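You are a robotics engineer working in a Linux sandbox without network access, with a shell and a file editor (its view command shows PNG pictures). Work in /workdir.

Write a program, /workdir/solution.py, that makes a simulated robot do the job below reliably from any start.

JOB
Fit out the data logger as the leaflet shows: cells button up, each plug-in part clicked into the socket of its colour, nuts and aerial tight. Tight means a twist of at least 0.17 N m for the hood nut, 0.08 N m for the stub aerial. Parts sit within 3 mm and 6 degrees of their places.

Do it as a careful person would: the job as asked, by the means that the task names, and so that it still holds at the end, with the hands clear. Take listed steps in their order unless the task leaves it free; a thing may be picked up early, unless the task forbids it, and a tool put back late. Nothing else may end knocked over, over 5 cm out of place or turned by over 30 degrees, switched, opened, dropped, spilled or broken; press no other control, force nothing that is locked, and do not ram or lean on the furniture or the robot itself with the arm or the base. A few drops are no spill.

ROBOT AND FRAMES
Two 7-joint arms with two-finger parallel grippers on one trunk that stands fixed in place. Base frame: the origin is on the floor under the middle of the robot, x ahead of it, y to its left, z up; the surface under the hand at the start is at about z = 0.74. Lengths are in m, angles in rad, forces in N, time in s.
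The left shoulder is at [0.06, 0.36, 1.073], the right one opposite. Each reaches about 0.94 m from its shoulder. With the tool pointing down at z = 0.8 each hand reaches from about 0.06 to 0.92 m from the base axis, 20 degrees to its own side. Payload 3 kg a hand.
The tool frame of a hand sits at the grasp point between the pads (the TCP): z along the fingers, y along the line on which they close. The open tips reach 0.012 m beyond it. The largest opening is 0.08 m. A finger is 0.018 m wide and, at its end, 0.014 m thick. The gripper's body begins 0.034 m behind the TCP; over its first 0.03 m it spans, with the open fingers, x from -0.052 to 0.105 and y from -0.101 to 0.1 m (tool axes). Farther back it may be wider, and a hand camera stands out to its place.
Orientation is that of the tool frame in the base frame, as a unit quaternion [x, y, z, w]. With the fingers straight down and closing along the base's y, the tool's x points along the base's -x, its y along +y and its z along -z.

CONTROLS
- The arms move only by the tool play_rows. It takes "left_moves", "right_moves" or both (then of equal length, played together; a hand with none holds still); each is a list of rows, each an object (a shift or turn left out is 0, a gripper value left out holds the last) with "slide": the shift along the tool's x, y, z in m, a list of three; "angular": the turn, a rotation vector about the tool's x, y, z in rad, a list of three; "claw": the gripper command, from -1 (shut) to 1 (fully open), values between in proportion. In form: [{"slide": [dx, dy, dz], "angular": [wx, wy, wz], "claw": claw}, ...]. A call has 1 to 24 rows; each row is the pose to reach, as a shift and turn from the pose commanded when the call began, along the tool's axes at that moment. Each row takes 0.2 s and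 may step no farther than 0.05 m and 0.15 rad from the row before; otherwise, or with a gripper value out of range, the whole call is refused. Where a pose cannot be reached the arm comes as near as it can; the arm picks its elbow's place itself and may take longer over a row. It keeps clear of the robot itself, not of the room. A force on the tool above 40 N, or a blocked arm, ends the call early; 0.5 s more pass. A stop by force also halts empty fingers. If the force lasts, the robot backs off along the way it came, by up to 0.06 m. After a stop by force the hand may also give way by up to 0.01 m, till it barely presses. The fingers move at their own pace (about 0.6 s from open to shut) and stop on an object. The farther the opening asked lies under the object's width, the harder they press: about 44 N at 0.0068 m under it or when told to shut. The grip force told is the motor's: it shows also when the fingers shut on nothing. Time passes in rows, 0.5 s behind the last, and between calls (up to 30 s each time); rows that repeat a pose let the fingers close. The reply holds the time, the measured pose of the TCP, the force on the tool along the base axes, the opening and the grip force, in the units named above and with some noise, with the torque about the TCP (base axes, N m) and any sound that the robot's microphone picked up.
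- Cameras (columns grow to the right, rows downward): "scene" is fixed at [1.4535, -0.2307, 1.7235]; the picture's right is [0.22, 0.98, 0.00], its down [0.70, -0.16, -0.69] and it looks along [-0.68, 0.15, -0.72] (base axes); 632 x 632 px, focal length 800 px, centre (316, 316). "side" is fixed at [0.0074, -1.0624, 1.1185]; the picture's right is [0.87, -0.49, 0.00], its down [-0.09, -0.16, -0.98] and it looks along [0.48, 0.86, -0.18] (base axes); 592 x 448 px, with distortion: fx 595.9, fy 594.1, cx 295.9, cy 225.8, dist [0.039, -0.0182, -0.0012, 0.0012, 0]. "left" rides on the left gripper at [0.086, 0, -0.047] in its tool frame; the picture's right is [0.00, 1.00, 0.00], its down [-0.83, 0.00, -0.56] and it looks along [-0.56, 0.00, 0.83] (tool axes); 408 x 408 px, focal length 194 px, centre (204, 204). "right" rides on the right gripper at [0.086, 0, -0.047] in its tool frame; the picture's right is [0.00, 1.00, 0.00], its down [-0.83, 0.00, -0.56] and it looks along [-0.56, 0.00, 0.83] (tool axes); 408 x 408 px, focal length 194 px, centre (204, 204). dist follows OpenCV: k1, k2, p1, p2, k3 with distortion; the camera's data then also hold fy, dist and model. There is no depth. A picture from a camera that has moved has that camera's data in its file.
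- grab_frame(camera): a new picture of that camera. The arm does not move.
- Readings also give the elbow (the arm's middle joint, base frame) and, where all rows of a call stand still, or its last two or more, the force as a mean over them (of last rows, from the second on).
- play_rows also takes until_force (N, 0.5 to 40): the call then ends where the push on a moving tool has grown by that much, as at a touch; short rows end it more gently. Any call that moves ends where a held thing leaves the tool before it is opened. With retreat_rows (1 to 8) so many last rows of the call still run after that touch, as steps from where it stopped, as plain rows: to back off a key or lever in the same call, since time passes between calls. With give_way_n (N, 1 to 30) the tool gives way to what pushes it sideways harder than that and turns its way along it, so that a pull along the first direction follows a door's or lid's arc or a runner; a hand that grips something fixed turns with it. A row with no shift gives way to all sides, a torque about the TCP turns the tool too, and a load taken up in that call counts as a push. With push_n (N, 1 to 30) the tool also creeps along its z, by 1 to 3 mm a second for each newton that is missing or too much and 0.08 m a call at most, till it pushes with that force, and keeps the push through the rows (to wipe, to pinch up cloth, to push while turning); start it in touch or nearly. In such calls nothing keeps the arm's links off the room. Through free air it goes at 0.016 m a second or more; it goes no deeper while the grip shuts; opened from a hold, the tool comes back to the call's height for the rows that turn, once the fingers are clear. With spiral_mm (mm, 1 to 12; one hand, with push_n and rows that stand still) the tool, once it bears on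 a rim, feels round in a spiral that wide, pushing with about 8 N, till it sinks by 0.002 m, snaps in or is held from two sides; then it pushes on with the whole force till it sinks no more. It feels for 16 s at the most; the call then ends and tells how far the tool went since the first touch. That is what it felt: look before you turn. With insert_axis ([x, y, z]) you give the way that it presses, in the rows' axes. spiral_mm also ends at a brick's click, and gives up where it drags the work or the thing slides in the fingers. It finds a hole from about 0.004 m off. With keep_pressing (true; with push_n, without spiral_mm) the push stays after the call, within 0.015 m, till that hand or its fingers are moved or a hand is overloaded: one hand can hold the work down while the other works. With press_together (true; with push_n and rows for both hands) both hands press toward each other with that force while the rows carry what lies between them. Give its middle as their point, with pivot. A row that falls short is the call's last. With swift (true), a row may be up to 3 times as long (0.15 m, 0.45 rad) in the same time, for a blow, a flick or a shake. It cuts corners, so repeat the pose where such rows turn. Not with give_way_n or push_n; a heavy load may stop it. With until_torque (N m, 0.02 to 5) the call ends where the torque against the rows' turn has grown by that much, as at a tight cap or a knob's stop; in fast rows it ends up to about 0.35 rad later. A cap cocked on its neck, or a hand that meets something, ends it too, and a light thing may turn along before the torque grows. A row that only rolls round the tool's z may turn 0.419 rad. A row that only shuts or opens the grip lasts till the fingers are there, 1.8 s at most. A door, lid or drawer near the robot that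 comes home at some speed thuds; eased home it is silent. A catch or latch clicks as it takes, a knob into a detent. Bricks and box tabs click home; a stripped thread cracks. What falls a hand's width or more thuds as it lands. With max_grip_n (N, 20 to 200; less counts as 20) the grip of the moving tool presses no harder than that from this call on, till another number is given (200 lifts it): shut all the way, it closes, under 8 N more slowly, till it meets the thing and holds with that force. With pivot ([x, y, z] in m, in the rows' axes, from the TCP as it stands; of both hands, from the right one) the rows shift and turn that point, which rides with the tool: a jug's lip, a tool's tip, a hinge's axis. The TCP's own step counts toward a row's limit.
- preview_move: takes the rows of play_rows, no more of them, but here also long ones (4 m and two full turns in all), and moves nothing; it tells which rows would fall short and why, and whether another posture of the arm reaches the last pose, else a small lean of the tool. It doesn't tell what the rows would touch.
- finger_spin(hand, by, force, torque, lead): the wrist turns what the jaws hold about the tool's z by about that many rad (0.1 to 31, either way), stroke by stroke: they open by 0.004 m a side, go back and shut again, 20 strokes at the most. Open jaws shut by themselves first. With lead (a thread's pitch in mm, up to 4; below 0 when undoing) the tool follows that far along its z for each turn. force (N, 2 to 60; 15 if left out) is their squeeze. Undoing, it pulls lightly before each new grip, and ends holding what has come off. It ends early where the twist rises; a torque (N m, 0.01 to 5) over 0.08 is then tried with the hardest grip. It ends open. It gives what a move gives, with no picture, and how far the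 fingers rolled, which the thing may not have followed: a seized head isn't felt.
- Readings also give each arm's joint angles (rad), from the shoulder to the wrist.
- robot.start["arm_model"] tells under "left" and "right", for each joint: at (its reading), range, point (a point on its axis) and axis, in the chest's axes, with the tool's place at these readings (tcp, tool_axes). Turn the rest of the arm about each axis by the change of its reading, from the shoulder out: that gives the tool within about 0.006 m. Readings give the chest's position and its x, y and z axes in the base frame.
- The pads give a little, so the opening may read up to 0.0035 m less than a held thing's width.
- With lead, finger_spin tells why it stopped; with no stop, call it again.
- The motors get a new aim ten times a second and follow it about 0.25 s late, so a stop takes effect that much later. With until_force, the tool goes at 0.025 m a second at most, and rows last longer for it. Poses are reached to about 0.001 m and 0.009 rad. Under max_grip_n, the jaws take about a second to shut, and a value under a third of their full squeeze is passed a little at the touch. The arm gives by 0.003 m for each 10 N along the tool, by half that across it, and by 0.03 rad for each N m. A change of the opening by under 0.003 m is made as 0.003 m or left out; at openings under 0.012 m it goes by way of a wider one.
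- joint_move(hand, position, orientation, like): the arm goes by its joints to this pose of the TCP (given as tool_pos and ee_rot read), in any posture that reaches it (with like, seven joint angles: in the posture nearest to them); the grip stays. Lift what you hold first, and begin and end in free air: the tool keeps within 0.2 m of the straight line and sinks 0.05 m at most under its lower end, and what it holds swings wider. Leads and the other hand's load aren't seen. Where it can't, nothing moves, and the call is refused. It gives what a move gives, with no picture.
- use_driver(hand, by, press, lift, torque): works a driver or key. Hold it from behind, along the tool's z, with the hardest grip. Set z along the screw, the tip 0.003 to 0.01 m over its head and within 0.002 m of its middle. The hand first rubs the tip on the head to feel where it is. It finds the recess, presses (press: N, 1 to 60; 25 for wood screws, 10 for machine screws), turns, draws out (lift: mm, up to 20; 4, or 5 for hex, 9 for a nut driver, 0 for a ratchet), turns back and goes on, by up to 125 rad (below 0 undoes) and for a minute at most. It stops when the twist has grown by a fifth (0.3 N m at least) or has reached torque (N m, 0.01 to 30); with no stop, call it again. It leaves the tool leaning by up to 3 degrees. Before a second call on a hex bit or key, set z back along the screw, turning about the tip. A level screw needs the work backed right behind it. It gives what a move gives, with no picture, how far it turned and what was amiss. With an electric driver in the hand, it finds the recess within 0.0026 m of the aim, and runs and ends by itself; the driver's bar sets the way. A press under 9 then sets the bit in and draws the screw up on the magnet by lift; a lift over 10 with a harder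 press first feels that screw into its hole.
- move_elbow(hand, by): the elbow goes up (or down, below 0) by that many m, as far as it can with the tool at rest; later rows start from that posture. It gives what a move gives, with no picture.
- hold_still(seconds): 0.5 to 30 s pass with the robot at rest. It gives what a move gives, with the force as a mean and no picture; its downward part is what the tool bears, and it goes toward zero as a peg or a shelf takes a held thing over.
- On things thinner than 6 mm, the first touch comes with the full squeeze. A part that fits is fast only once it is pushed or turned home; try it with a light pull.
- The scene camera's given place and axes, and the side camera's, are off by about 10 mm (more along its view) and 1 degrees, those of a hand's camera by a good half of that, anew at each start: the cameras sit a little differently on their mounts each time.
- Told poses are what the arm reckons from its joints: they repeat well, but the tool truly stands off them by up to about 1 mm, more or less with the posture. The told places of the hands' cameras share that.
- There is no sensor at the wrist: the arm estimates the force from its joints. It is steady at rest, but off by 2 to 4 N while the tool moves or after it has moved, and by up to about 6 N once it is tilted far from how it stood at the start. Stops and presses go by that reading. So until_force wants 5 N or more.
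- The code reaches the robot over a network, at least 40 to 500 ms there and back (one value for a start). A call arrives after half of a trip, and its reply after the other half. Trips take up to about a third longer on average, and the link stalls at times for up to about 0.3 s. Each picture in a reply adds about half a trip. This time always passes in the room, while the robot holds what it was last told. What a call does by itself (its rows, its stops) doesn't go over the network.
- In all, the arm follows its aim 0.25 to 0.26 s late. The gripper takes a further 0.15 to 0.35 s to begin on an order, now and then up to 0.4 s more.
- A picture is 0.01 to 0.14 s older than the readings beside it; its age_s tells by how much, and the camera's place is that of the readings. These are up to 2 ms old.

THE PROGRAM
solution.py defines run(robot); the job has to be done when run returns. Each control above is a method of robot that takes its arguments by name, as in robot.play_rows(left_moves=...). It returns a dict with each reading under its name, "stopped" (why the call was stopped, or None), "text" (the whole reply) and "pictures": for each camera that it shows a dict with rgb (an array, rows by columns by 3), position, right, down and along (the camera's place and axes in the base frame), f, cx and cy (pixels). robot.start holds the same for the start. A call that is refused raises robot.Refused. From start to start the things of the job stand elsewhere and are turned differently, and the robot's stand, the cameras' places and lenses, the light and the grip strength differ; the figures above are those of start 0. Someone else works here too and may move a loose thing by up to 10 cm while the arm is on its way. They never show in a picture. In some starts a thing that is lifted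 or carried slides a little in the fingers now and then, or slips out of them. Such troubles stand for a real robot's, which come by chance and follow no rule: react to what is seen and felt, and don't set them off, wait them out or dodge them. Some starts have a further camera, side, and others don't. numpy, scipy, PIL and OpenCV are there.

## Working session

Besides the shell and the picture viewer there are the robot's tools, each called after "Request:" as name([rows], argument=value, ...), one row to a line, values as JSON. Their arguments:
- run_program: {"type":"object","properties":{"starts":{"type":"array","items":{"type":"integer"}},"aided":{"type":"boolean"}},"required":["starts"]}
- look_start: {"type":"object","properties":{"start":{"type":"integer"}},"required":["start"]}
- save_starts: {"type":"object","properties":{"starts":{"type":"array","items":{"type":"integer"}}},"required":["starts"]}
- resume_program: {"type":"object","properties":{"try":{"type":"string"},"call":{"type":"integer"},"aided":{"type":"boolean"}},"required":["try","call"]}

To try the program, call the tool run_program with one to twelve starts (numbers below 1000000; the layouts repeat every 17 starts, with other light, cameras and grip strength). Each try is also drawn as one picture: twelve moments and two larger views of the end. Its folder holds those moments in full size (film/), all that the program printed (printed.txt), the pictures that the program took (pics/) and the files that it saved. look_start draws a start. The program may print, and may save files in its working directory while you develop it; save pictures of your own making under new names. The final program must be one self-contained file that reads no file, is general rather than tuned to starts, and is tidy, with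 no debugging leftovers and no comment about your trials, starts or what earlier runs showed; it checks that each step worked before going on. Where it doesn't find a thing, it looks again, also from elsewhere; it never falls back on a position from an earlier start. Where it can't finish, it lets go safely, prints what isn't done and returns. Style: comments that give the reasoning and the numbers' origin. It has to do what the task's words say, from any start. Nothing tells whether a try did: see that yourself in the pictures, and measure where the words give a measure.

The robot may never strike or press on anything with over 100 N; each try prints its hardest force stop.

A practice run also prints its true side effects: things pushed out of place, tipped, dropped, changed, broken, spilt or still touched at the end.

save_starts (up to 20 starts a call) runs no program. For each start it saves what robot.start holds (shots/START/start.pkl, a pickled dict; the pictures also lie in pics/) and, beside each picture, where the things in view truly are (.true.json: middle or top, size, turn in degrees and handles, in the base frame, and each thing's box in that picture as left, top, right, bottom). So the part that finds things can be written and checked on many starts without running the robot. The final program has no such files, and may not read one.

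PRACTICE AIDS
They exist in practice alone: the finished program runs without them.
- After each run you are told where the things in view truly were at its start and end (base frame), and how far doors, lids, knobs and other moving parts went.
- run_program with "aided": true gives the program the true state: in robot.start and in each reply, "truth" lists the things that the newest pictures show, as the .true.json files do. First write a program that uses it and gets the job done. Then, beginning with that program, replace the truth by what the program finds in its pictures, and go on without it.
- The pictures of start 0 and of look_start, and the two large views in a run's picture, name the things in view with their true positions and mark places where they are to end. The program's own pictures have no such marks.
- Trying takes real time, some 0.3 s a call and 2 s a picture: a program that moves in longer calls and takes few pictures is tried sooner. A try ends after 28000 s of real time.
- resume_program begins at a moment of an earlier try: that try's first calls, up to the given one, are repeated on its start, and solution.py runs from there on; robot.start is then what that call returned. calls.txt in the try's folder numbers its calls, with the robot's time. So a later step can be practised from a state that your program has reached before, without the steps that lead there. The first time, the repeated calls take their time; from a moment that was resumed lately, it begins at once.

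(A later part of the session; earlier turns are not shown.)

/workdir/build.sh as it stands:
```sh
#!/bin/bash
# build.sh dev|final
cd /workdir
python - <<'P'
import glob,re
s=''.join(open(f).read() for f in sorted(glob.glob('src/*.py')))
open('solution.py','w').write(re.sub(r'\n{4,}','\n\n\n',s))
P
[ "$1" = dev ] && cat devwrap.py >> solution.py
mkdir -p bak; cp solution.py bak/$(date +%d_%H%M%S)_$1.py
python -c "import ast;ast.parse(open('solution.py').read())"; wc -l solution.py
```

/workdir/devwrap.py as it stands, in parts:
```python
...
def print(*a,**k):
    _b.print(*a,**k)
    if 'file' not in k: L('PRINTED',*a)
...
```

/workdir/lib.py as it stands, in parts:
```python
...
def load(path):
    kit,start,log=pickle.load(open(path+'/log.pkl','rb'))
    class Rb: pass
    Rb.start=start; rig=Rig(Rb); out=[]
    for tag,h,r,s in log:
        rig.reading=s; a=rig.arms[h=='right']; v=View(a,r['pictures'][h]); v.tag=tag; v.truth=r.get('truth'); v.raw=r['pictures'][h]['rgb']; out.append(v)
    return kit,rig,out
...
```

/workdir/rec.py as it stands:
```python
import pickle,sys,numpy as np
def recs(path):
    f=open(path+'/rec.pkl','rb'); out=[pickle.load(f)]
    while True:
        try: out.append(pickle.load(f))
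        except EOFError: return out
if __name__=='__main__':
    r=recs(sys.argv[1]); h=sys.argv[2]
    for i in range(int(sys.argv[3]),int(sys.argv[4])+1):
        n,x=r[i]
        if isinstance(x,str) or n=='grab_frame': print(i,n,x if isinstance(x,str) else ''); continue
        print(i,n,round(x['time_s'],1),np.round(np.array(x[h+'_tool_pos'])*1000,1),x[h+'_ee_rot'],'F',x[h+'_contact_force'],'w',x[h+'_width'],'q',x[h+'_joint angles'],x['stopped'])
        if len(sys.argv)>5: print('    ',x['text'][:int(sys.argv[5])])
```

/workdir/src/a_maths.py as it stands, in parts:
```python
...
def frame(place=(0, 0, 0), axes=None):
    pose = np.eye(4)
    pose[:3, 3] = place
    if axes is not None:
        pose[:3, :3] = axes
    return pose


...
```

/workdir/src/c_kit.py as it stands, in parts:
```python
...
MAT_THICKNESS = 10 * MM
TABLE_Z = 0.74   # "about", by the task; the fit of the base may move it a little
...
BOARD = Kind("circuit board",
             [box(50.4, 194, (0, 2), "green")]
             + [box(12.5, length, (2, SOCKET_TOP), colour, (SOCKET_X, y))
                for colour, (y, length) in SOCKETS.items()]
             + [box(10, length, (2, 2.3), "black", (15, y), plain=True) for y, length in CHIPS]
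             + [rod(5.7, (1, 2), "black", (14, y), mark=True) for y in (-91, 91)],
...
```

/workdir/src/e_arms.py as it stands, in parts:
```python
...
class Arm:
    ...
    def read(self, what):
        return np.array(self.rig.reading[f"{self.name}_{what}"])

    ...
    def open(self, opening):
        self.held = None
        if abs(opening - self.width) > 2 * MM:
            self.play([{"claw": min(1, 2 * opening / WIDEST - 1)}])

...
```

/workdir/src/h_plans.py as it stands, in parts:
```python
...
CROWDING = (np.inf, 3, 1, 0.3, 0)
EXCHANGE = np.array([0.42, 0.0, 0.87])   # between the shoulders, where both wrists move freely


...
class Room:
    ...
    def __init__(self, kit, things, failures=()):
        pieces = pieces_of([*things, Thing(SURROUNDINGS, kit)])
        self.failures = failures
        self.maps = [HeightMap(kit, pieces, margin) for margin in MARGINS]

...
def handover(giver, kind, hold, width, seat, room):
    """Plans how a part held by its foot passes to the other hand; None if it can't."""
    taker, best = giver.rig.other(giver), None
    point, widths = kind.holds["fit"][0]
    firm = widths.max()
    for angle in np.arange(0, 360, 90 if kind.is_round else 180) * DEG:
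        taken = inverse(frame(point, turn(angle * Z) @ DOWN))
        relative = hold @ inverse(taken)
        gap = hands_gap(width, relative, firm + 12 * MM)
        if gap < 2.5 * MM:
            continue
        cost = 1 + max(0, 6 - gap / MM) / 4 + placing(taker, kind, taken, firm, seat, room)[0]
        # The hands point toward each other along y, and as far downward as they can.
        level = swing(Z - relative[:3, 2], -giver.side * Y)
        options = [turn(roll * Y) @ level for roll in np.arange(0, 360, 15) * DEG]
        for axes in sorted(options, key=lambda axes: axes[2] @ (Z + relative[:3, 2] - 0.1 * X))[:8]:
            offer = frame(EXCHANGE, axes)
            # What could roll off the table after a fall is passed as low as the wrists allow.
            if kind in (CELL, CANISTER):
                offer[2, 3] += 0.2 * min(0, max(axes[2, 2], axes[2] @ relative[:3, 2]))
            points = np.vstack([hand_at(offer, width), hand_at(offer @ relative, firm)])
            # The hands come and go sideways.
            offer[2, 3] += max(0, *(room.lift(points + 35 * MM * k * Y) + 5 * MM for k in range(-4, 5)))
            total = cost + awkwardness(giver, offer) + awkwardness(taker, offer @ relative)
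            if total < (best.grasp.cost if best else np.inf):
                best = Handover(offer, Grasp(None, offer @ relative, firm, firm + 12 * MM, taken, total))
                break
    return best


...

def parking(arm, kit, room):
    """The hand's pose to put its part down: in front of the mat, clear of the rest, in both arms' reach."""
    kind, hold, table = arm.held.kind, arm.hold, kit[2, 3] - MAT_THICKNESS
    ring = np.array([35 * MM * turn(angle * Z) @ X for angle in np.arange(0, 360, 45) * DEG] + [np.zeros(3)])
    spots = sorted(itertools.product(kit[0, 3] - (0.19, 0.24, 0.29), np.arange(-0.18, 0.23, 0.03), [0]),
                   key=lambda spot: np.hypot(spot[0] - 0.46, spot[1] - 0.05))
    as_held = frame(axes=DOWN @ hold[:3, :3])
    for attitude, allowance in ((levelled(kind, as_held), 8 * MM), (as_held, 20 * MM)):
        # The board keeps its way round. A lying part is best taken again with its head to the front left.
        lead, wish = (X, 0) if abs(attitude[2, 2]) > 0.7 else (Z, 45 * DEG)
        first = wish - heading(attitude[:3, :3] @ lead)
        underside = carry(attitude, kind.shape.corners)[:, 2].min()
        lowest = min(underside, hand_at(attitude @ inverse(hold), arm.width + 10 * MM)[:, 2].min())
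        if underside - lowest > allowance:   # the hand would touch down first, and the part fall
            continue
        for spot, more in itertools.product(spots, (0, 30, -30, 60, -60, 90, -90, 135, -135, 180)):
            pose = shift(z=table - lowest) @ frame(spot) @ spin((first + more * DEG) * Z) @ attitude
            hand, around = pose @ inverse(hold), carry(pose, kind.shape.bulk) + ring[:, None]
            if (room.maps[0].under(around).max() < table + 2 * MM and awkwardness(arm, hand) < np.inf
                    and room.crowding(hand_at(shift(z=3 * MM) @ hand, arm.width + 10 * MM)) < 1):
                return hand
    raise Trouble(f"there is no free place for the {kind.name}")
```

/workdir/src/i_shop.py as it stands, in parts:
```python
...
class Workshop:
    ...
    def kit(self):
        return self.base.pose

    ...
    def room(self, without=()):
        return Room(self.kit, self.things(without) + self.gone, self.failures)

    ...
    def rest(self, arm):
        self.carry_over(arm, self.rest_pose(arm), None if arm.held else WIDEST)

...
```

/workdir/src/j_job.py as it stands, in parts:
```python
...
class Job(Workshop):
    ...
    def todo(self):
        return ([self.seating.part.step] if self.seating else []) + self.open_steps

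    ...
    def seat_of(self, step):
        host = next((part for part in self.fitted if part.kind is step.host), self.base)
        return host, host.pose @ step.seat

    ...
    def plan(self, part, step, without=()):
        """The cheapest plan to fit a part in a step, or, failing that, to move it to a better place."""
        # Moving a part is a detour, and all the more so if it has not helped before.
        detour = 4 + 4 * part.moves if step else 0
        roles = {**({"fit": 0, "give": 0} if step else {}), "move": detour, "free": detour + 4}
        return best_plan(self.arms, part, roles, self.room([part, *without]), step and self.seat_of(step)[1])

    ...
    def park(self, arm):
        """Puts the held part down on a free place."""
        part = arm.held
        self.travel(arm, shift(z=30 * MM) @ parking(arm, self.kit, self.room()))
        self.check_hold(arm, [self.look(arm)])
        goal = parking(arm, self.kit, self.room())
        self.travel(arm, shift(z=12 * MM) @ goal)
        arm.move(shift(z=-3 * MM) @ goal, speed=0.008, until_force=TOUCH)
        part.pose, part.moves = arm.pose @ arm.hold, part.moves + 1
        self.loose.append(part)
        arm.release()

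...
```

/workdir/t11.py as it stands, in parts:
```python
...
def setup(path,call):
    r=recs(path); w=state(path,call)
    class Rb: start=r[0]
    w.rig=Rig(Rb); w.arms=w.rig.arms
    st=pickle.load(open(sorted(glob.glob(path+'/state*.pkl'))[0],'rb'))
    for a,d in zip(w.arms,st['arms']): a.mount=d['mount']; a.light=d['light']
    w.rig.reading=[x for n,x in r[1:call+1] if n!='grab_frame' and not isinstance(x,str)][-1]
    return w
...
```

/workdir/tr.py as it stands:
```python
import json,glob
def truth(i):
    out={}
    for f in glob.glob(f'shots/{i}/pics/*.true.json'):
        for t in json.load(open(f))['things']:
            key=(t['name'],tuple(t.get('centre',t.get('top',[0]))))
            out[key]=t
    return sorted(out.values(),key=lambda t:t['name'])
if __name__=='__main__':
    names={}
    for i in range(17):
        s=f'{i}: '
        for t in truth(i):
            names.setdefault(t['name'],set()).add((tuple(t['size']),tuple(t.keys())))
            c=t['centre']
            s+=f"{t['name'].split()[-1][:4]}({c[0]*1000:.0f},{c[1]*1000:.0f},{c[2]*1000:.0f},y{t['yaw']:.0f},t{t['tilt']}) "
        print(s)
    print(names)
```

View /workdir/v/a.png

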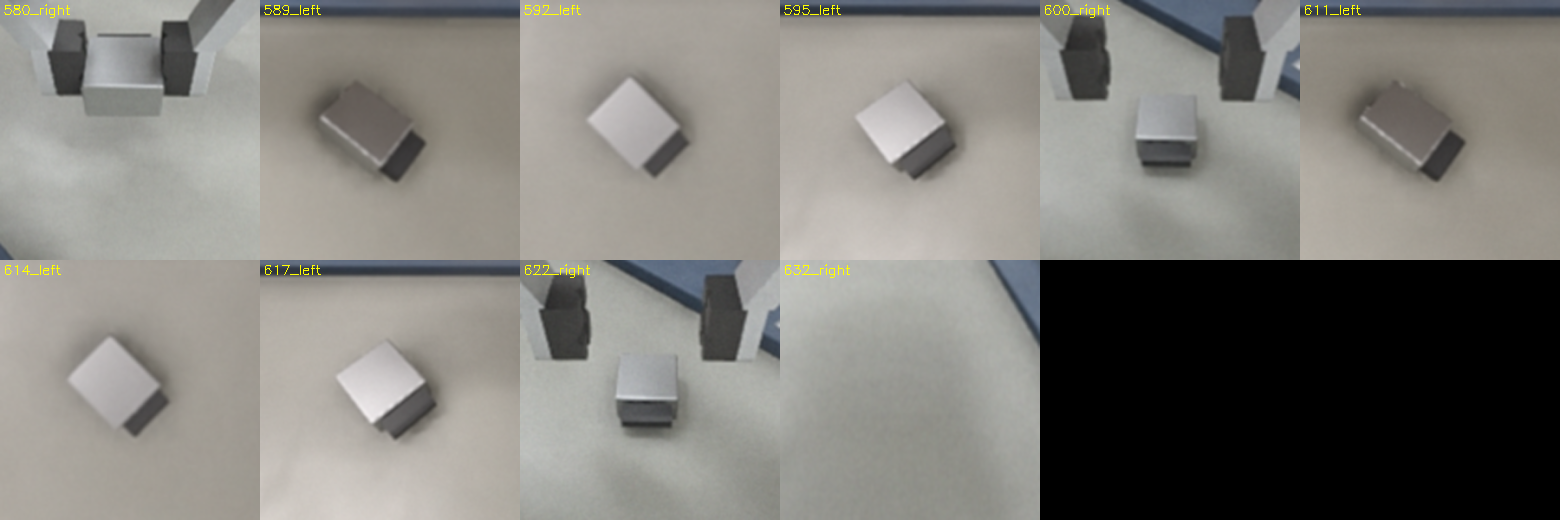

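```bash
cd /workdir && python - <<'E'
def sub(f,a,b):
    s=open(f).read(); assert s.count(a)==1,(f,a,s.count(a)); open(f,'w').write(s.replace(a,b))
f='src/h_plans.py'
sub(f,'''EXCHANGE = np.array([0.42, 0.0, 0.87])   # between the shoulders, where both wrists move freely
''','''# Lines across the table before the kit, where both arms reach. The first is 0.2 m from the table's
# edge, which is about as far as a cell rolls after a fall.
LANES = np.array([-0.19, -0.24, -0.29])
''')
sub(f,'''        self.failures = failures
''','''        self.kit, self.failures = kit, failures
''')
sub(f,'''            offer = frame(EXCHANGE, axes)
''','''            # Midway between the shoulders, and a hand's width up, both wrists move freely.
            offer = frame((room.kit[0, 3] + LANES[0], 0, TABLE_Z + 0.13), axes)
''')
sub(f,'''def parking(arm, kit, room):
    """The hand's pose to put its part down: in front of the mat, clear of the rest, in both arms' reach."""
    kind, hold, table = arm.held.kind, arm.hold, kit[2, 3] - MAT_THICKNESS
''','''def parking(arm, room):
    """The hand's pose to put its part down: in one of the lanes, clear of the rest."""
    kind, hold, table = arm.held.kind, arm.hold, room.kit[2, 3] - MAT_THICKNESS
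''')
sub(f,'''    spots = sorted(itertools.product(kit[0, 3] - (0.19, 0.24, 0.29), np.arange(-0.18, 0.23, 0.03), [0]),
                   key=lambda spot: np.hypot(spot[0] - 0.46, spot[1] - 0.05))
''','''    lanes = room.kit[0, 3] + LANES
    lane = lanes[-1 if kind is BOARD else 0]   # the board leaves the safest one to parts that can roll
    spots = sorted(itertools.product(lanes, np.arange(-0.18, 0.23, 0.03), [0]),
                   key=lambda spot: np.hypot(3 * (spot[0] - lane), spot[1] - 0.05))
''')
f='src/j_job.py'
s=open(f).read(); assert s.count('parking(arm, self.kit, self.room())')==2
open(f,'w').write(s.replace('parking(arm, self.kit, self.room())','parking(arm, self.room())'))
E
python chk.py; cat t22.py; cat tj.py; for d in runs/01[89]_* runs/020_*; do python - "$d" <<'E'
import sys,glob,pickle
d=sys.argv[1]; st=pickle.load(open(sorted(glob.glob(d+'/state*.pkl'))[0],'rb')); print(d[5:],int(d.split('start')[1])%17,st['base'][:2,3].round(2),end=' | ')
E
done
```

```text
undefined set()
attrs? set()
once []
long 0
from tj import *
# plans for all cells, the canister, the hood and the board in every layout
n=int(sys.argv[1]); J=truth_job(n); out=[]
for step in STEPS:
    if step.kind in (CELL,CANISTER,HOOD,BOARD):
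        parts=J.candidates(step.kind); t0=time.time(); plans=[J.plan(p,step) for p in parts]; pl=min(plans,key=lambda p:p.cost); part=parts[plans.index(pl)]
        if pl.role!='fit' or pl.cost>2:
            s=f'{n} {step.name[:8]} {desc(pl)} {time.time()-t0:.1f}s'
            if pl.role=='give':
                h=handover(pl.arm,step.kind,pl.grasp.hold,pl.grasp.width,J.seat_of(step)[1],J.room([part])); s+=f' | offer {(h.offer[:3,3]-J.kit[:3,3])*1000} z-axes {h.offer[:3,2]} {h.grasp.pose[:3,2]} cost {h.grasp.cost:.1f}'
            out.append(s)
    else:
        c=[p for p in J.loose if p.kind is step.kind]
        if not c: continue
        part=c[0]
    J.loose.remove(part); part.pose=J.seat_of(step)[1]; part.step=step; J.fitted.append(part)
print('\n'.join(out))
from lib import *
import tr
def truth_job(n):
    """a Job with the layout's true parts (no aerial; flips guessed)"""
    class Rb: start=pickle.load(open(f'/workdir/shots/{n}/start.pkl','rb'))
    J=Job(Rb); T=tr.truth(n); b=[t for t in T if t['name']=='circuit board'][0]['centre']
    J.base=Thing(BASE,frame((b[0]-0.147,b[1],0.75)))
    k=0
    for t in T:
        kind=KN.get(t['name'])
        if t['name']=='terminal plug': kind=PLUGS[k%4]; k+=1
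        if kind is None: continue
        yaw=t['yaw']*DEG+(90*DEG if kind is BOARD else 0)
        axes=turn(yaw*Z)@turn(t['tilt']*DEG*X)
        J.loose.append(Part(kind,frame(np.array(t['centre'])-axes@kind.shape.middle,axes)))
    return J
def desc(p):
    if p is None or p.arm is None: return 'NONE'
    g=p.grasp; l,y=lean_and_yaw(g.pose)
    return f'{p.arm.name[0]} {p.role:4} cost {p.cost:.1f}/{g.cost:.1f} yaw {y/DEG:.0f} lean {l/DEG} w {g.width*1000:.0f}/{g.opening*1000:.0f} at {g.pose[:3,3]*1000}'
018_start17 0 [0.61 0.09] | 018_start19 2 [0.66 0.09] | 018_start20 3 [ 0.61 -0.01] | 018_start22 5 [0.61 0.09] | 018_start26 9 [0.61 0.04] | 018_start30 13 [ 0.66 -0.01] | 018_start31 14 [0.71 0.04] | 018_start32 15 [0.66 0.09] | 019_start33 16 [ 0.61 -0.01] | 019_start35 1 [0.61 0.09] | 019_start37 3 [ 0.61 -0.01] | 019_start39 5 [0.61 0.09] | 019_start40 6 [ 0.66 -0.01] | 019_start41 7 [ 0.61 -0.06] | 019_start45 11 [0.61 0.09] | 019_start48 14 [0.71 0.04] | 020_start51 0 [0.61 0.09] | 020_start56 5 [0.61 0.09] | 020_start58 7 [ 0.61 -0.06] | 020_start60 9 [0.61 0.04] | 020_start62 11 [0.61 0.09] | 020_start63 12 [0.71 0.04] | 020_start64 13 [ 0.66 -0.01] | 020_start66 15 [0.66 0.09] | 
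```

```bash
cd /workdir && cat > t41.py <<'E'
# replans, with the present code, the next part of every saved state of a run; old exchange for comparison
import sys
from t11 import *
from tj import desc
import lib
path='runs/'+sys.argv[1]
for f in sorted(glob.glob(path+'/state*.pkl')):
    c=int(f[-8:-4]); w=setup(path,c); step=w.todo[0]
    if step.kind.is_large: continue
    parts=[p for p in w.loose if p.kind is step.kind]
    if not parts: continue
    out=[]
    for lane in (0.42-w.kit[0,3],-0.19):
        LANES[0]=lane
        pl=min((w.plan(p,step) for p in parts),key=lambda p:p.cost); s=f'{pl.arm.name[0]} {pl.role} {pl.cost:.1f}' if pl.arm else 'NONE'
        if pl.role=='give':
            h=handover(pl.arm,step.kind,pl.grasp.hold,pl.grasp.width,w.seat_of(step)[1],w.room([pl.grasp.part])); s+=f' z {h.offer[2,3]:.3f}'
        out.append(s)
    if 'give' in ''.join(out) or out[0]!=out[1]: print(sys.argv[1],c,step.name[:8],' -> '.join(out),flush=True)
E
(python t41.py 019_start48 > v/o1.txt 2>&1 & python t41.py 020_start66 > v/o2.txt 2>&1; wait); cat v/o1.txt v/o2.txt
```

```text
019_start48 86 cell 1 r give 3.2 z 0.826 -> r give 3.2 z 0.830
019_start48 135 cell 1 r give 4.0 z 0.809 -> r give 4.0 z 0.805
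019_start48 440 blue plu r give 3.4 z 0.870 -> r give 3.3 z 0.870
019_start48 515 white pl r give 3.8 z 0.870 -> r give 3.8 z 0.870
019_start48 562 yellow p r give 4.5 z 0.870 -> r give 4.4 z 0.870
019_start48 638 red plug r give 3.8 z 0.870 -> r give 3.8 z 0.870
019_start48 713 radio mo r give 3.8 z 0.870 -> r give 3.8 z 0.870
019_start48 759 memory m r give 3.9 z 0.870 -> r give 3.9 z 0.870
019_start48 807 fuse r give 5.0 z 0.870 -> r give 4.9 z 0.870
019_start48 1022 aerial r give 1.5 z 0.870 -> r give 1.4 z 0.870
020_start66 100 cell 1 r give 1.7 z 0.818 -> r give 1.7 z 0.819
020_start66 297 cell 4 l give 1.7 z 0.801 -> l give 1.7 z 0.801
020_start66 437 blue plu l give 2.5 z 0.870 -> l give 2.5 z 0.870
020_start66 506 white pl r give 2.1 z 0.870 -> r give 2.1 z 0.870
020_start66 581 yellow p r give 3.9 z 0.870 -> r give 3.8 z 0.870
020_start66 628 red plug r give 2.3 z 0.870 -> r give 2.3 z 0.870
020_start66 749 memory m r give 3.8 z 0.870 -> r give 3.8 z 0.870
020_start66 811 memory m l free 11.1 -> l free 11.6
020_start66 888 memory m l give 5.1 z 0.870 -> l give 5.1 z 0.870
020_start66 926 memory m r give 2.4 z 0.870 -> r give 2.3 z 0.870
020_start66 976 fuse l give 3.3 z 0.870 -> l give 3.3 z 0.870
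020_start66 1197 aerial r give 1.6 z 0.870 -> r give 1.5 z 0.870
020_start66 1230 aerial r give 1.6 z 0.870 -> r give 1.6 z 0.870
```

```bash
cd /workdir && ./build.sh final && python -c "import solution" && md5sum solution.py && cp -r src bak/src_run022; df -h /workdir | tail -1
```

```text
2300 solution.py
a9eab3166a7799e80d06c271511696af  solution.py
/dev/vda        252G  6.9G   75G   9% /
```

Request:
run_program(starts=[109,110,111,112,113,114,115,116], aided=false)

```text
start 109: the program ran to its end; ended at 1964 s after 934 calls; force stops 0; side effects: none; picture: runs/022_start109/film.png
truly, at the start (base frame, m): lithium cell middle [0.775, -0.21, 0.775], turned 92.0 degrees; lithium cell middle [0.766, -0.261, 0.775], turned -76.0 degrees; lithium cell middle [0.755, -0.321, 0.775], turned -6.0 degrees; lithium cell middle [0.67, -0.458, 0.753], turned 3.0 degrees; desiccant canister middle [0.723, -0.453, 0.75], turned -178.0 degrees; circuit board middle [0.757, -0.06, 0.768], turned -90.0 degrees; logger hood middle [0.645, 0.205, 0.797], turned 0.0 degrees; terminal plug middle [0.554, -0.381, 0.756], turned -67.0 degrees; terminal plug middle [0.524, -0.239, 0.756], turned 12.0 degrees; terminal plug middle [0.552, -0.272, 0.756], turned 167.0 degrees; terminal plug middle [0.571, -0.309, 0.756], turned 158.0 degrees; blade fuse middle [0.589, -0.229, 0.756], turned -82.0 degrees; memory module middle [0.461, -0.426, 0.746], turned 136.0 degrees; radio module middle [0.653, -0.352, 0.756], turned -78.0 degrees; hood nut middle [0.707, -0.264, 0.76], turned -143.0 degrees; hood nut middle [0.663, -0.259, 0.76], turned 159.0 degrees
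truly, at the end (base frame, m): lithium cell middle [0.646, -0.06, 0.784], turned 114.0 degrees; lithium cell middle [0.646, -0.02, 0.784], turned -54.0 degrees; lithium cell middle [0.646, 0.019, 0.784], turned 64.0 degrees; lithium cell middle [0.646, -0.1, 0.784], turned 15.0 degrees; desiccant canister middle [0.646, -0.14, 0.776], turned -180.0 degrees; circuit board middle [0.578, -0.061, 0.776], turned -90.0 degrees; logger hood middle [0.61, -0.061, 0.805], turned -90.0 degrees; terminal plug middle [0.572, 0.011, 0.786], turned 90.0 degrees; terminal plug middle [0.572, -0.012, 0.786], turned 90.0 degrees; terminal plug middle [0.572, -0.035, 0.786], turned 90.0 degrees; terminal plug middle [0.572, -0.058, 0.786], turned 90.0 degrees; blade fuse middle [0.572, -0.08, 0.784], turned 90.0 degrees; memory module middle [0.572, -0.104, 0.79], turned 90.0 degrees; radio module middle [0.573, -0.131, 0.791], turned 90.0 degrees; hood nut middle [0.61, 0.051, 0.834], turned -87.0 degrees; hood nut middle [0.61, -0.171, 0.834], turned 123.0 degrees

start 110: the program ran to its end; ended at 1992 s after 902 calls; force stops 0; side effects: none; picture: runs/022_start110/film.png
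truly, at the start (base frame, m): lithium cell middle [0.793, -0.181, 0.775], turned -109.0 degrees; lithium cell middle [0.765, -0.23, 0.775], turned -90.0 degrees; lithium cell middle [0.82, -0.262, 0.765], turned -32.0 degrees; lithium cell middle [0.808, -0.406, 0.753], turned -173.0 degrees; desiccant canister middle [0.633, -0.325, 0.768], turned 120.0 degrees; circuit board middle [0.757, -0.01, 0.768], turned -90.0 degrees; logger hood middle [0.645, 0.255, 0.797], turned 0.0 degrees; terminal plug middle [0.442, -0.308, 0.746], turned 21.0 degrees; terminal plug middle [0.388, -0.201, 0.746], turned 150.0 degrees; terminal plug middle [0.59, -0.22, 0.763], turned -90.0 degrees; terminal plug middle [0.5, -0.293, 0.756], turned 19.0 degrees; blade fuse middle [0.547, -0.177, 0.756], turned 47.0 degrees; memory module middle [0.615, -0.421, 0.746], turned -10.0 degrees; radio module middle [0.648, -0.207, 0.756], turned 7.0 degrees; hood nut middle [0.644, -0.244, 0.76], turned 45.0 degrees; hood nut middle [0.705, -0.24, 0.76], turned -90.0 degrees
truly, at the end (base frame, m): lithium cell middle [0.646, 0.029, 0.784], turned -78.0 degrees; lithium cell middle [0.646, 0.07, 0.784], turned -29.0 degrees; lithium cell middle [0.646, -0.01, 0.784], turned -49.0 degrees; lithium cell middle [0.646, -0.051, 0.784], turned -75.0 degrees; desiccant canister middle [0.645, -0.09, 0.776], turned 153.0 degrees; circuit board middle [0.578, -0.009, 0.776], turned -90.0 degrees; logger hood middle [0.61, -0.009, 0.805], turned -90.0 degrees; terminal plug middle [0.572, 0.063, 0.786], turned -90.0 degrees; terminal plug middle [0.572, 0.04, 0.786], turned 90.0 degrees; terminal plug middle [0.572, 0.017, 0.786], turned -90.0 degrees; terminal plug middle [0.572, -0.006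, 0.786], turned 89.0 degrees; blade fuse middle [0.572, -0.028, 0.784], turned 89.0 degrees; memory module middle [0.572, -0.052, 0.79], turned 90.0 degrees; radio module middle [0.572, -0.08, 0.791], turned 90.0 degrees; hood nut middle [0.609, -0.121, 0.834], turned -19.0 degrees; hood nut middle [0.61, 0.101, 0.834], turned -95.0 degrees
red plug: the red plug has left the fingers

start 111: the program ran to its end; ended at 1731 s after 827 calls; force stops 0; side effects: none; picture: runs/022_start111/film.png
truly, at the start (base frame, m): lithium cell middle [0.765, -0.125, 0.775], turned -90.0 degrees; lithium cell middle [0.765, -0.18, 0.775], turned -90.0 degrees; lithium cell middle [0.82, -0.237, 0.765], turned -91.0 degrees; lithium cell middle [0.777, -0.316, 0.775], turned 152.0 degrees; desiccant canister middle [0.727, -0.344, 0.75], turned 176.0 degrees; circuit board middle [0.757, 0.04, 0.768], turned -90.0 degrees; logger hood middle [0.639, 0.365, 0.797], turned -179.0 degrees; terminal plug middle [0.604, -0.385, 0.746], turned -100.0 degrees; terminal plug middle [0.567, -0.135, 0.756], turned 26.0 degrees; terminal plug middle [0.5, -0.147, 0.756], turned -132.0 degrees; terminal plug middle [0.408, -0.218, 0.746], turned 19.0 degrees; blade fuse middle [0.489, -0.218, 0.756], turned 89.0 degrees; memory module middle [0.511, -0.341, 0.749], turned 156.0 degrees; radio module middle [0.669, -0.148, 0.756], turned 67.0 degrees; hood nut middle [0.667, -0.211, 0.76], turned -96.0 degrees; hood nut middle [0.737, -0.229, 0.76], turned -71.0 degrees
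truly, at the end (base frame, m): lithium cell middle [0.647, 0.08, 0.784], turned -64.0 degrees; lithium cell middle [0.647, 0.12, 0.784], turned -32.0 degrees; lithium cell middle [0.647, 0.0, 0.784], turned -61.0 degrees; lithium cell middle [0.646, 0.04, 0.784], turned -171.0 degrees; desiccant canister middle [0.647, -0.04, 0.776], turned -120.0 degrees; circuit board middle [0.578, 0.04, 0.776], turned -90.0 degrees; logger hood middle [0.61, 0.039, 0.805], turned 90.0 degrees; terminal plug middle [0.572, 0.112, 0.786], turned 90.0 degrees; terminal plug middle [0.572, 0.089, 0.786], turned 90.0 degrees; terminal plug middle [0.572, 0.066, 0.786], turned 89.0 degrees; terminal plug middle [0.572, 0.042, 0.786], turned 90.0 degrees; blade fuse middle [0.572, 0.021, 0.784], turned 90.0 degrees; memory module middle [0.572, -0.002, 0.789], turned -90.0 degrees; radio module middle [0.572, -0.03, 0.791], turned 90.0 degrees; hood nut middle [0.61, -0.071, 0.834], turned -66.0 degrees; hood nut middle [0.61, 0.151, 0.834], turned -59.0 degrees
memory module: the memory module seems to have moved

start 112: the program ran to its end; ended at 2534 s after 1348 calls; force stops 0; side effects: none; picture: runs/022_start112/film.png
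truly, at the start (base frame, m): lithium cell middle [0.801, -0.049, 0.775], turned -1.0 degrees; lithium cell middle [0.736, -0.069, 0.775], turned -79.0 degrees; lithium cell middle [0.874, -0.165, 0.765], turned -134.0 degrees; lithium cell middle [0.844, -0.312, 0.753], turned -8.0 degrees; desiccant canister middle [0.773, -0.245, 0.768], turned 86.0 degrees; circuit board middle [0.807, 0.09, 0.768], turned -90.0 degrees; logger hood middle [0.685, 0.322, 0.797], turned 175.0 degrees; terminal plug middle [0.518, -0.279, 0.746], turned 45.0 degrees; terminal plug middle [0.54, -0.165, 0.756], turned -91.0 degrees; terminal plug middle [0.64, -0.12, 0.763], turned -90.0 degrees; terminal plug middle [0.615, -0.117, 0.756], turned -81.0 degrees; blade fuse middle [0.558, -0.088, 0.756], turned 0.0 degrees; memory module middle [0.611, -0.281, 0.746], turned -72.0 degrees; radio module middle [0.681, -0.119, 0.756], turned -35.0 degrees; hood nut middle [0.714, -0.265, 0.76], turned 167.0 degrees; hood nut middle [0.732, -0.181, 0.76], turned 30.0 degrees
truly, at the end (base frame, m): lithium cell middle [0.697, 0.09, 0.784], turned 159.0 degrees; lithium cell middle [0.696, 0.13, 0.784], turned -139.0 degrees; lithium cell middle [0.696, 0.05, 0.784], turned 42.0 degrees; lithium cell middle [0.697, 0.169, 0.784], turned -150.0 degrees; desiccant canister middle [0.697, 0.01, 0.776], turned 107.0 degrees; circuit board middle [0.629, 0.09, 0.776], turned -90.0 degrees; logger hood middle [0.659, 0.09, 0.805], turned 90.0 degrees; terminal plug middle [0.623, 0.161, 0.786], turned 89.0 degrees; terminal plug middle [0.623, 0.139, 0.786], turned 90.0 degrees; terminal plug middle [0.623, 0.116, 0.786], turned -90.0 degrees; terminal plug middle [0.623, 0.093,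 0.786], turned 89.0 degrees; blade fuse middle [0.623, 0.071, 0.785], turned 90.0 degrees; memory module middle [0.623, 0.046, 0.791], turned 89.0 degrees; radio module middle [0.623, 0.02, 0.792], turned 90.0 degrees; hood nut middle [0.66, -0.021, 0.834], turned -156.0 degrees; hood nut middle [0.66, 0.201, 0.834], turned -6.0 degrees
cell 1: the cell has left the fingers
cell 2: the cell has left the fingers
fuse: the fuse is not in its place
fuse: the fuse is not home yet

start 113: the program ran to its end; ended at 2142 s after 989 calls; force stops 0; side effects: none; picture: runs/022_start113/film.png
truly, at the start (base frame, m): lithium cell middle [0.761, -0.039, 0.775], turned 65.0 degrees; lithium cell middle [0.765, -0.13, 0.775], turned -90.0 degrees; lithium cell middle [0.846, -0.175, 0.765], turned -135.0 degrees; lithium cell middle [0.802, -0.284, 0.765], turned 70.0 degrees; desiccant canister middle [0.719, -0.144, 0.768], turned -74.0 degrees; circuit board middle [0.757, 0.09, 0.768], turned -90.0 degrees; logger hood middle [0.674, 0.389, 0.797], turned -3.0 degrees; terminal plug middle [0.401, -0.222, 0.746], turned 64.0 degrees; terminal plug middle [0.561, -0.137, 0.756], turned -173.0 degrees; terminal plug middle [0.544, -0.096, 0.756], turned -103.0 degrees; terminal plug middle [0.507, -0.11, 0.756], turned -174.0 degrees; blade fuse middle [0.51, -0.077, 0.756], turned 70.0 degrees; memory module middle [0.567, -0.267, 0.756], turned -64.0 degrees; radio module middle [0.628, -0.277, 0.753], turned -115.0 degrees; hood nut middle [0.705, -0.085, 0.76], turned -90.0 degrees; hood nut middle [0.667, -0.098, 0.76], turned 80.0 degrees
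truly, at the end (base frame, m): lithium cell middle [0.646, 0.09, 0.784], turned 81.0 degrees; lithium cell middle [0.646, 0.129, 0.784], turned -68.0 degrees; lithium cell middle [0.646, 0.051, 0.784], turned 79.0 degrees; lithium cell middle [0.646, 0.171, 0.784], turned 132.0 degrees; desiccant canister middle [0.646, 0.01, 0.776], turned -49.0 degrees; circuit board middle [0.578, 0.091, 0.776], turned -90.0 degrees; logger hood middle [0.61, 0.089, 0.805], turned -90.0 degrees; terminal plug middle [0.572, 0.163, 0.786], turned 89.0 degrees; terminal plug middle [0.572, 0.14, 0.786], turned 90.0 degrees; terminal plug middle [0.572, 0.117, 0.786], turned 89.0 degrees; terminal plug middle [0.572, 0.094, 0.786], turned 90.0 degrees; blade fuse middle [0.572, 0.072, 0.785], turned 90.0 degrees; memory module middle [0.571, 0.049, 0.79], turned 90.0 degrees; radio module middle [0.571, 0.021, 0.791], turned 90.0 degrees; hood nut middle [0.61, 0.201, 0.834], turned 58.0 degrees; hood nut middle [0.61, -0.021, 0.834], turned -24.0 degrees

start 114: the program ran to its end; ended at 2403 s after 1072 calls; force stops 0; side effects: none; picture: runs/022_start114/film.png
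truly, at the start (base frame, m): lithium cell middle [0.79, -0.117, 0.775], turned 175.0 degrees; lithium cell middle [0.865, -0.18, 0.775], turned -90.0 degrees; lithium cell middle [0.846, -0.238, 0.775], turned 2.0 degrees; lithium cell middle [0.88, -0.307, 0.775], turned -87.0 degrees; desiccant canister middle [0.758, -0.165, 0.768], turned -74.0 degrees; circuit board middle [0.857, 0.04, 0.768], turned -90.0 degrees; logger hood middle [0.745, 0.305, 0.797], turned 0.0 degrees; terminal plug middle [0.618, -0.28, 0.756], turned 93.0 degrees; terminal plug middle [0.664, -0.135, 0.756], turned 49.0 degrees; terminal plug middle [0.663, -0.177, 0.756], turned 58.0 degrees; terminal plug middle [0.497, -0.179, 0.746], turned 72.0 degrees; blade fuse middle [0.467, -0.141, 0.746], turned -174.0 degrees; memory module middle [0.656, -0.386, 0.746], turned -106.0 degrees; radio module middle [0.741, -0.25, 0.756], turned -15.0 degrees; hood nut middle [0.804, -0.252, 0.76], turned 50.0 degrees; hood nut middle [0.793, -0.298, 0.76], turned -121.0 degrees
truly, at the end (base frame, m): lithium cell middle [0.746, 0.119, 0.784], turned 113.0 degrees; lithium cell middle [0.746, 0.0, 0.784], turned -156.0 degrees; lithium cell middle [0.747, 0.079, 0.784], turned -171.0 degrees; lithium cell middle [0.747, 0.04, 0.784], turned -138.0 degrees; desiccant canister middle [0.747, -0.041, 0.776], turned -76.0 degrees; circuit board middle [0.679, 0.04, 0.776], turned -90.0 degrees; logger hood middle [0.709, 0.04, 0.805], turned -90.0 degrees; terminal plug middle [0.673, 0.112, 0.786], turned 90.0 degrees; terminal plug middle [0.673, 0.089, 0.786], turned 90.0 degrees; terminal plug middle [0.673, 0.066, 0.786], turned 90.0 degrees; terminal plug middle [0.673, 0.043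, 0.786], turned 90.0 degrees; blade fuse middle [0.673, 0.021, 0.784], turned 89.0 degrees; memory module middle [0.673, -0.003, 0.789], turned 90.0 degrees; radio module middle [0.673, -0.031, 0.791], turned 90.0 degrees; hood nut middle [0.71, 0.15, 0.834], turned -24.0 degrees; hood nut middle [0.71, -0.072, 0.834], turned -120.0 degrees
cell 1: the cell has left the fingers
radio module: the radio module has twisted in the fingers

start 115: the program ran to its end; ended at 1775 s after 874 calls; force stops 0; side effects: none; picture: runs/022_start115/film.png
truly, at the start (base frame, m): lithium cell middle [0.78, -0.183, 0.775], turned 153.0 degrees; lithium cell middle [0.677, -0.173, 0.775], turned 171.0 degrees; lithium cell middle [0.88, -0.269, 0.765], turned 124.0 degrees; lithium cell middle [0.822, -0.387, 0.765], turned 72.0 degrees; desiccant canister middle [0.762, -0.365, 0.768], turned -176.0 degrees; circuit board middle [0.807, -0.01, 0.768], turned -90.0 degrees; logger hood middle [0.695, 0.255, 0.797], turned 0.0 degrees; terminal plug middle [0.601, -0.435, 0.746], turned 18.0 degrees; terminal plug middle [0.57, -0.195, 0.756], turned 160.0 degrees; terminal plug middle [0.635, -0.178, 0.756], turned -168.0 degrees; terminal plug middle [0.46, -0.179, 0.746], turned 86.0 degrees; blade fuse middle [0.517, -0.181, 0.746], turned 65.0 degrees; memory module middle [0.439, -0.36, 0.746], turned 64.0 degrees; radio module middle [0.7, -0.325, 0.756], turned 140.0 degrees; hood nut middle [0.69, -0.415, 0.75], turned 47.0 degrees; hood nut middle [0.756, -0.275, 0.76], turned -21.0 degrees
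truly, at the end (base frame, m): lithium cell middle [0.697, 0.031, 0.784], turned 170.0 degrees; lithium cell middle [0.697, -0.01, 0.784], turned 171.0 degrees; lithium cell middle [0.696, -0.049, 0.784], turned -41.0 degrees; lithium cell middle [0.697, 0.07, 0.784], turned 146.0 degrees; desiccant canister middle [0.696, -0.089, 0.776], turned -135.0 degrees; circuit board middle [0.629, -0.009, 0.776], turned -90.0 degrees; logger hood middle [0.661, -0.008, 0.805], turned -90.0 degrees; terminal plug middle [0.623, 0.063, 0.786], turned 90.0 degrees; terminal plug middle [0.623, 0.041, 0.786], turned 90.0 degrees; terminal plug middle [0.623, 0.017, 0.786], turned 90.0 degrees; terminal plug middle [0.623, -0.006, 0.786], turned 90.0 degrees; blade fuse middle [0.622, -0.028, 0.785], turned 90.0 degrees; memory module middle [0.622, -0.051, 0.79], turned 90.0 degrees; radio module middle [0.622, -0.078, 0.791], turned 90.0 degrees; hood nut middle [0.66, -0.12, 0.834], turned -11.0 degrees; hood nut middle [0.661, 0.102, 0.834], turned -10.0 degrees

start 116: the program ran to its end; ended at 2797 s after 1199 calls; force stops 0; side effects: none; picture: runs/022_start116/film.png
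truly, at the start (base frame, m): lithium cell middle [0.878, -0.104, 0.775], turned -65.0 degrees; lithium cell middle [0.817, -0.091, 0.775], turned 5.0 degrees; lithium cell middle [0.852, -0.228, 0.775], turned -26.0 degrees; lithium cell middle [0.94, -0.335, 0.753], turned 81.0 degrees; desiccant canister middle [0.785, -0.289, 0.768], turned -150.0 degrees; circuit board middle [0.857, 0.04, 0.768], turned -90.0 degrees; logger hood middle [0.745, 0.305, 0.797], turned 0.0 degrees; terminal plug middle [0.695, -0.305, 0.756], turned 23.0 degrees; terminal plug middle [0.6, -0.216, 0.756], turned -90.0 degrees; terminal plug middle [0.663, -0.203, 0.756], turned 106.0 degrees; terminal plug middle [0.589, -0.174, 0.756], turned 100.0 degrees; blade fuse middle [0.538, -0.218, 0.746], turned -99.0 degrees; memory module middle [0.667, -0.276, 0.756], turned 171.0 degrees; radio module middle [0.739, -0.287, 0.756], turned -4.0 degrees; hood nut middle [0.827, -0.304, 0.76], turned -56.0 degrees; hood nut middle [0.741, -0.172, 0.76], turned -25.0 degrees
truly, at the end (base frame, m): lithium cell middle [0.747, 0.039, 0.784], turned 114.0 degrees; lithium cell middle [0.746, -0.001, 0.784], turned 180.0 degrees; lithium cell middle [0.747, 0.079, 0.784], turned 163.0 degrees; lithium cell middle [0.746, 0.119, 0.784], turned -178.0 degrees; desiccant canister middle [0.746, -0.041, 0.776], turned -76.0 degrees; circuit board middle [0.678, 0.039, 0.776], turned -90.0 degrees; logger hood middle [0.71, 0.04, 0.805], turned -90.0 degrees; terminal plug middle [0.672, 0.111, 0.786], turned 90.0 degrees; terminal plug middle [0.672, 0.088, 0.786], turned 90.0 degrees; terminal plug middle [0.672, 0.064, 0.786], turned -90.0 degrees; terminal plug middle [0.672,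 0.041, 0.786], turned 90.0 degrees; blade fuse middle [0.672, 0.02, 0.784], turned 90.0 degrees; memory module middle [0.672, -0.003, 0.789], turned 91.0 degrees; radio module middle [0.672, -0.032, 0.792], turned 90.0 degrees; hood nut middle [0.71, 0.15, 0.834], turned -128.0 degrees; hood nut middle [0.71, -0.072, 0.834], turned -70.0 degrees
cell 3: the cell has left the fingers
white plug: the white plug has left the fingers
```

```bash
cd /workdir && md5sum solution.py && ls runs | tail -20 && ls runs/022_start109 runs/022_start109/film && sed -n 1,60p lib.py
```

```text
a9eab3166a7799e80d06c271511696af  solution.py
020_start62
020_start63
020_start64
020_start66
021_start101
021_start102
021_start103
021_start104
021_start105
021_start106
021_start107
021_start108
022_start109
022_start110
022_start111
022_start112
022_start113
022_start114
022_start115
022_start116
runs/022_start109:
calls.txt
film
film.png
pics
printed.txt
solution.py

runs/022_start109/film:
00_0s.png
01_49s.png
02_130s.png
03_181s.png
04_281s.png
05_444s.png
06_678s.png
07_880s.png
08_1085s.png
09_1268s.png
10_1624s.png
11_1964s.png
# offline helpers: loads src/*.py into this namespace
import glob,pickle,time,sys
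for _f in sorted(glob.glob('/workdir/src/*.py')): exec(compile(open(_f).read(),_f,'exec'))
np.set_printoptions(precision=2,suppress=True,linewidth=170)
def load(path):
    kit,start,log=pickle.load(open(path+'/log.pkl','rb'))
    class Rb: pass
    Rb.start=start; rig=Rig(Rb); out=[]
    for tag,h,r,s in log:
        rig.reading=s; a=rig.arms[h=='right']; v=View(a,r['pictures'][h]); v.tag=tag; v.truth=r.get('truth'); v.raw=r['pictures'][h]['rgb']; out.append(v)
    return kit,rig,out
def draw(v,things,sc=3,crop=None,flip=True):
    im=cv2.resize(v.raw[:,:,::-1],None,fx=sc,fy=sc,interpolation=cv2.INTER_CUBIC).copy()
    for t in things:
        i,_=t.shape.visible_edges(carry(inverse(t.pose),v.eye))
        for p in v.project(carry(t.pose,t.shape.points[i])):
            if abs(p).max()<2000: cv2.circle(im,tuple(np.round((p+0.5)*sc-0.5).astype(int)),1 if sc>2.5 else 0,(0,255,0),-1)
    if crop is not None:
        c=v.project(crop[0]); r=crop[1]*v.f/np.linalg.norm(crop[0]-v.eye)
        im=cv2.getRectSubPix(im,(int(2*r*sc),int(2*r*sc)),tuple(np.clip(c,0,407)*sc))
    return im[::-1,::-1] if flip else im
def tile(ims,cols,size,name='v/a.png',tags=None):
    o=[]
    for i,im in enumerate(ims):
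        k=min(size/im.shape[1],size/im.shape[0]); r=cv2.resize(im,None,fx=k,fy=k,interpolation=cv2.INTER_AREA if k<1 else cv2.INTER_LINEAR)[:size,:size]
        if r.ndim==2: r=np.dstack([r]*3)
        c=np.zeros((size,size,3),np.uint8); c[:r.shape[0],:r.shape[1]]=r
        if tags: cv2.putText(c,str(tags[i]),(3,14),0,0.45,(0,255,255),1)
        o.append(c)
    while len(o)%cols: o.append(o[0]*0)
    cv2.imwrite('/workdir/'+name,np.vstack([np.hstack(o[i:i+cols]) for i in range(0,len(o),cols)]))
def calibrated(n,run='009'):
    import os
    kit,rig,vs=load(f'/workdir/runs/{run}_start{n}')
    f=f'/workdir/v/cal_{run}_{n}.pkl'
    if not os.path.exists(f):
        out=[]
        for a in rig.arms:
            mine=[v for v in vs if v.arm is a and v.tag in('start','base','hood','survey')]
            bv=[v for v in mine if v.tag=='base']
            rough_mount(a,mine); base=Thing(BASE,max([rough_kit(v) for v in bv],key=lambda f:f[0])[1])
            print(fit_mount(a,base,bv)); out.append((a.mount,base.pose))
        pickle.dump(out,open(f,'wb'))
    out=pickle.load(open(f,'rb'))
    for a,o in zip(rig.arms,out): a.mount=o[0]
    rig.kit=out[0][1]
    return kit,rig,vs
KN={'lithium cell':CELL,'desiccant canister':CANISTER,'blade fuse':MODULES[2],'memory module':MODULES[1],'radio module':MODULES[0],'hood nut':NUT,'circuit board':BOARD,'logger hood':HOOD}
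def truths(truth):
    out=[];k=3
    for t in truth:
        if t['name']=='terminal plug': out.append((PLUGS[k],t)); k-=1
        elif t['name'] in KN: out.append((KN[t['name']],t))
    return out
def compare(p,truth):
    c=[t for k,t in truths(truth) if k is p.kind]
    if not c: return f'{p.name[:8]:8} {p.pose[:3,3]*1000} tilt {angle_between(p.pose[:3,2],Z)/DEG:.0f}'
    mid=carry(p.pose,p.shape.middle)
    t=min(c,key=lambda t:np.linalg.norm(t['centre']-mid))
    dy=(heading(p.pose[:,0])/DEG-t['yaw']+90)%180-90
```

```bash
cd /workdir && python -c "
import cv2,glob
for f in sorted(glob.glob('runs/022_start*/film/11_*.png')):
    print(f, cv2.imread(f).shape)
print(cv2.imread('runs/022_start109/film.png').shape)
"; for n in 109 110 111 112 113 114 115 116; do echo == $n; tail -5 runs/022_start$n/printed.txt; done
```

```text
runs/022_start109/film/11_1964s.png (400, 640, 3)
runs/022_start110/film/11_1992s.png (400, 640, 3)
runs/022_start111/film/11_1731s.png (400, 640, 3)
runs/022_start112/film/11_2534s.png (400, 640, 3)
runs/022_start113/film/11_2142s.png (400, 640, 3)
runs/022_start114/film/11_2403s.png (400, 640, 3)
runs/022_start115/film/11_1775s.png (400, 640, 3)
runs/022_start116/film/11_2797s.png (400, 640, 3)
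(1000, 1280, 3)
== 109
== 110
red plug: the red plug has left the fingers
== 111
memory module: the memory module seems to have moved
== 112
cell 1: the cell has left the fingers
cell 2: the cell has left the fingers
fuse: the fuse is not in its place
fuse: the fuse is not home yet
== 113
== 114
cell 1: the cell has left the fingers
radio module: the radio module has twisted in the fingers
== 115
== 116
cell 3: the cell has left the fingers
white plug: the white plug has left the fingers
```

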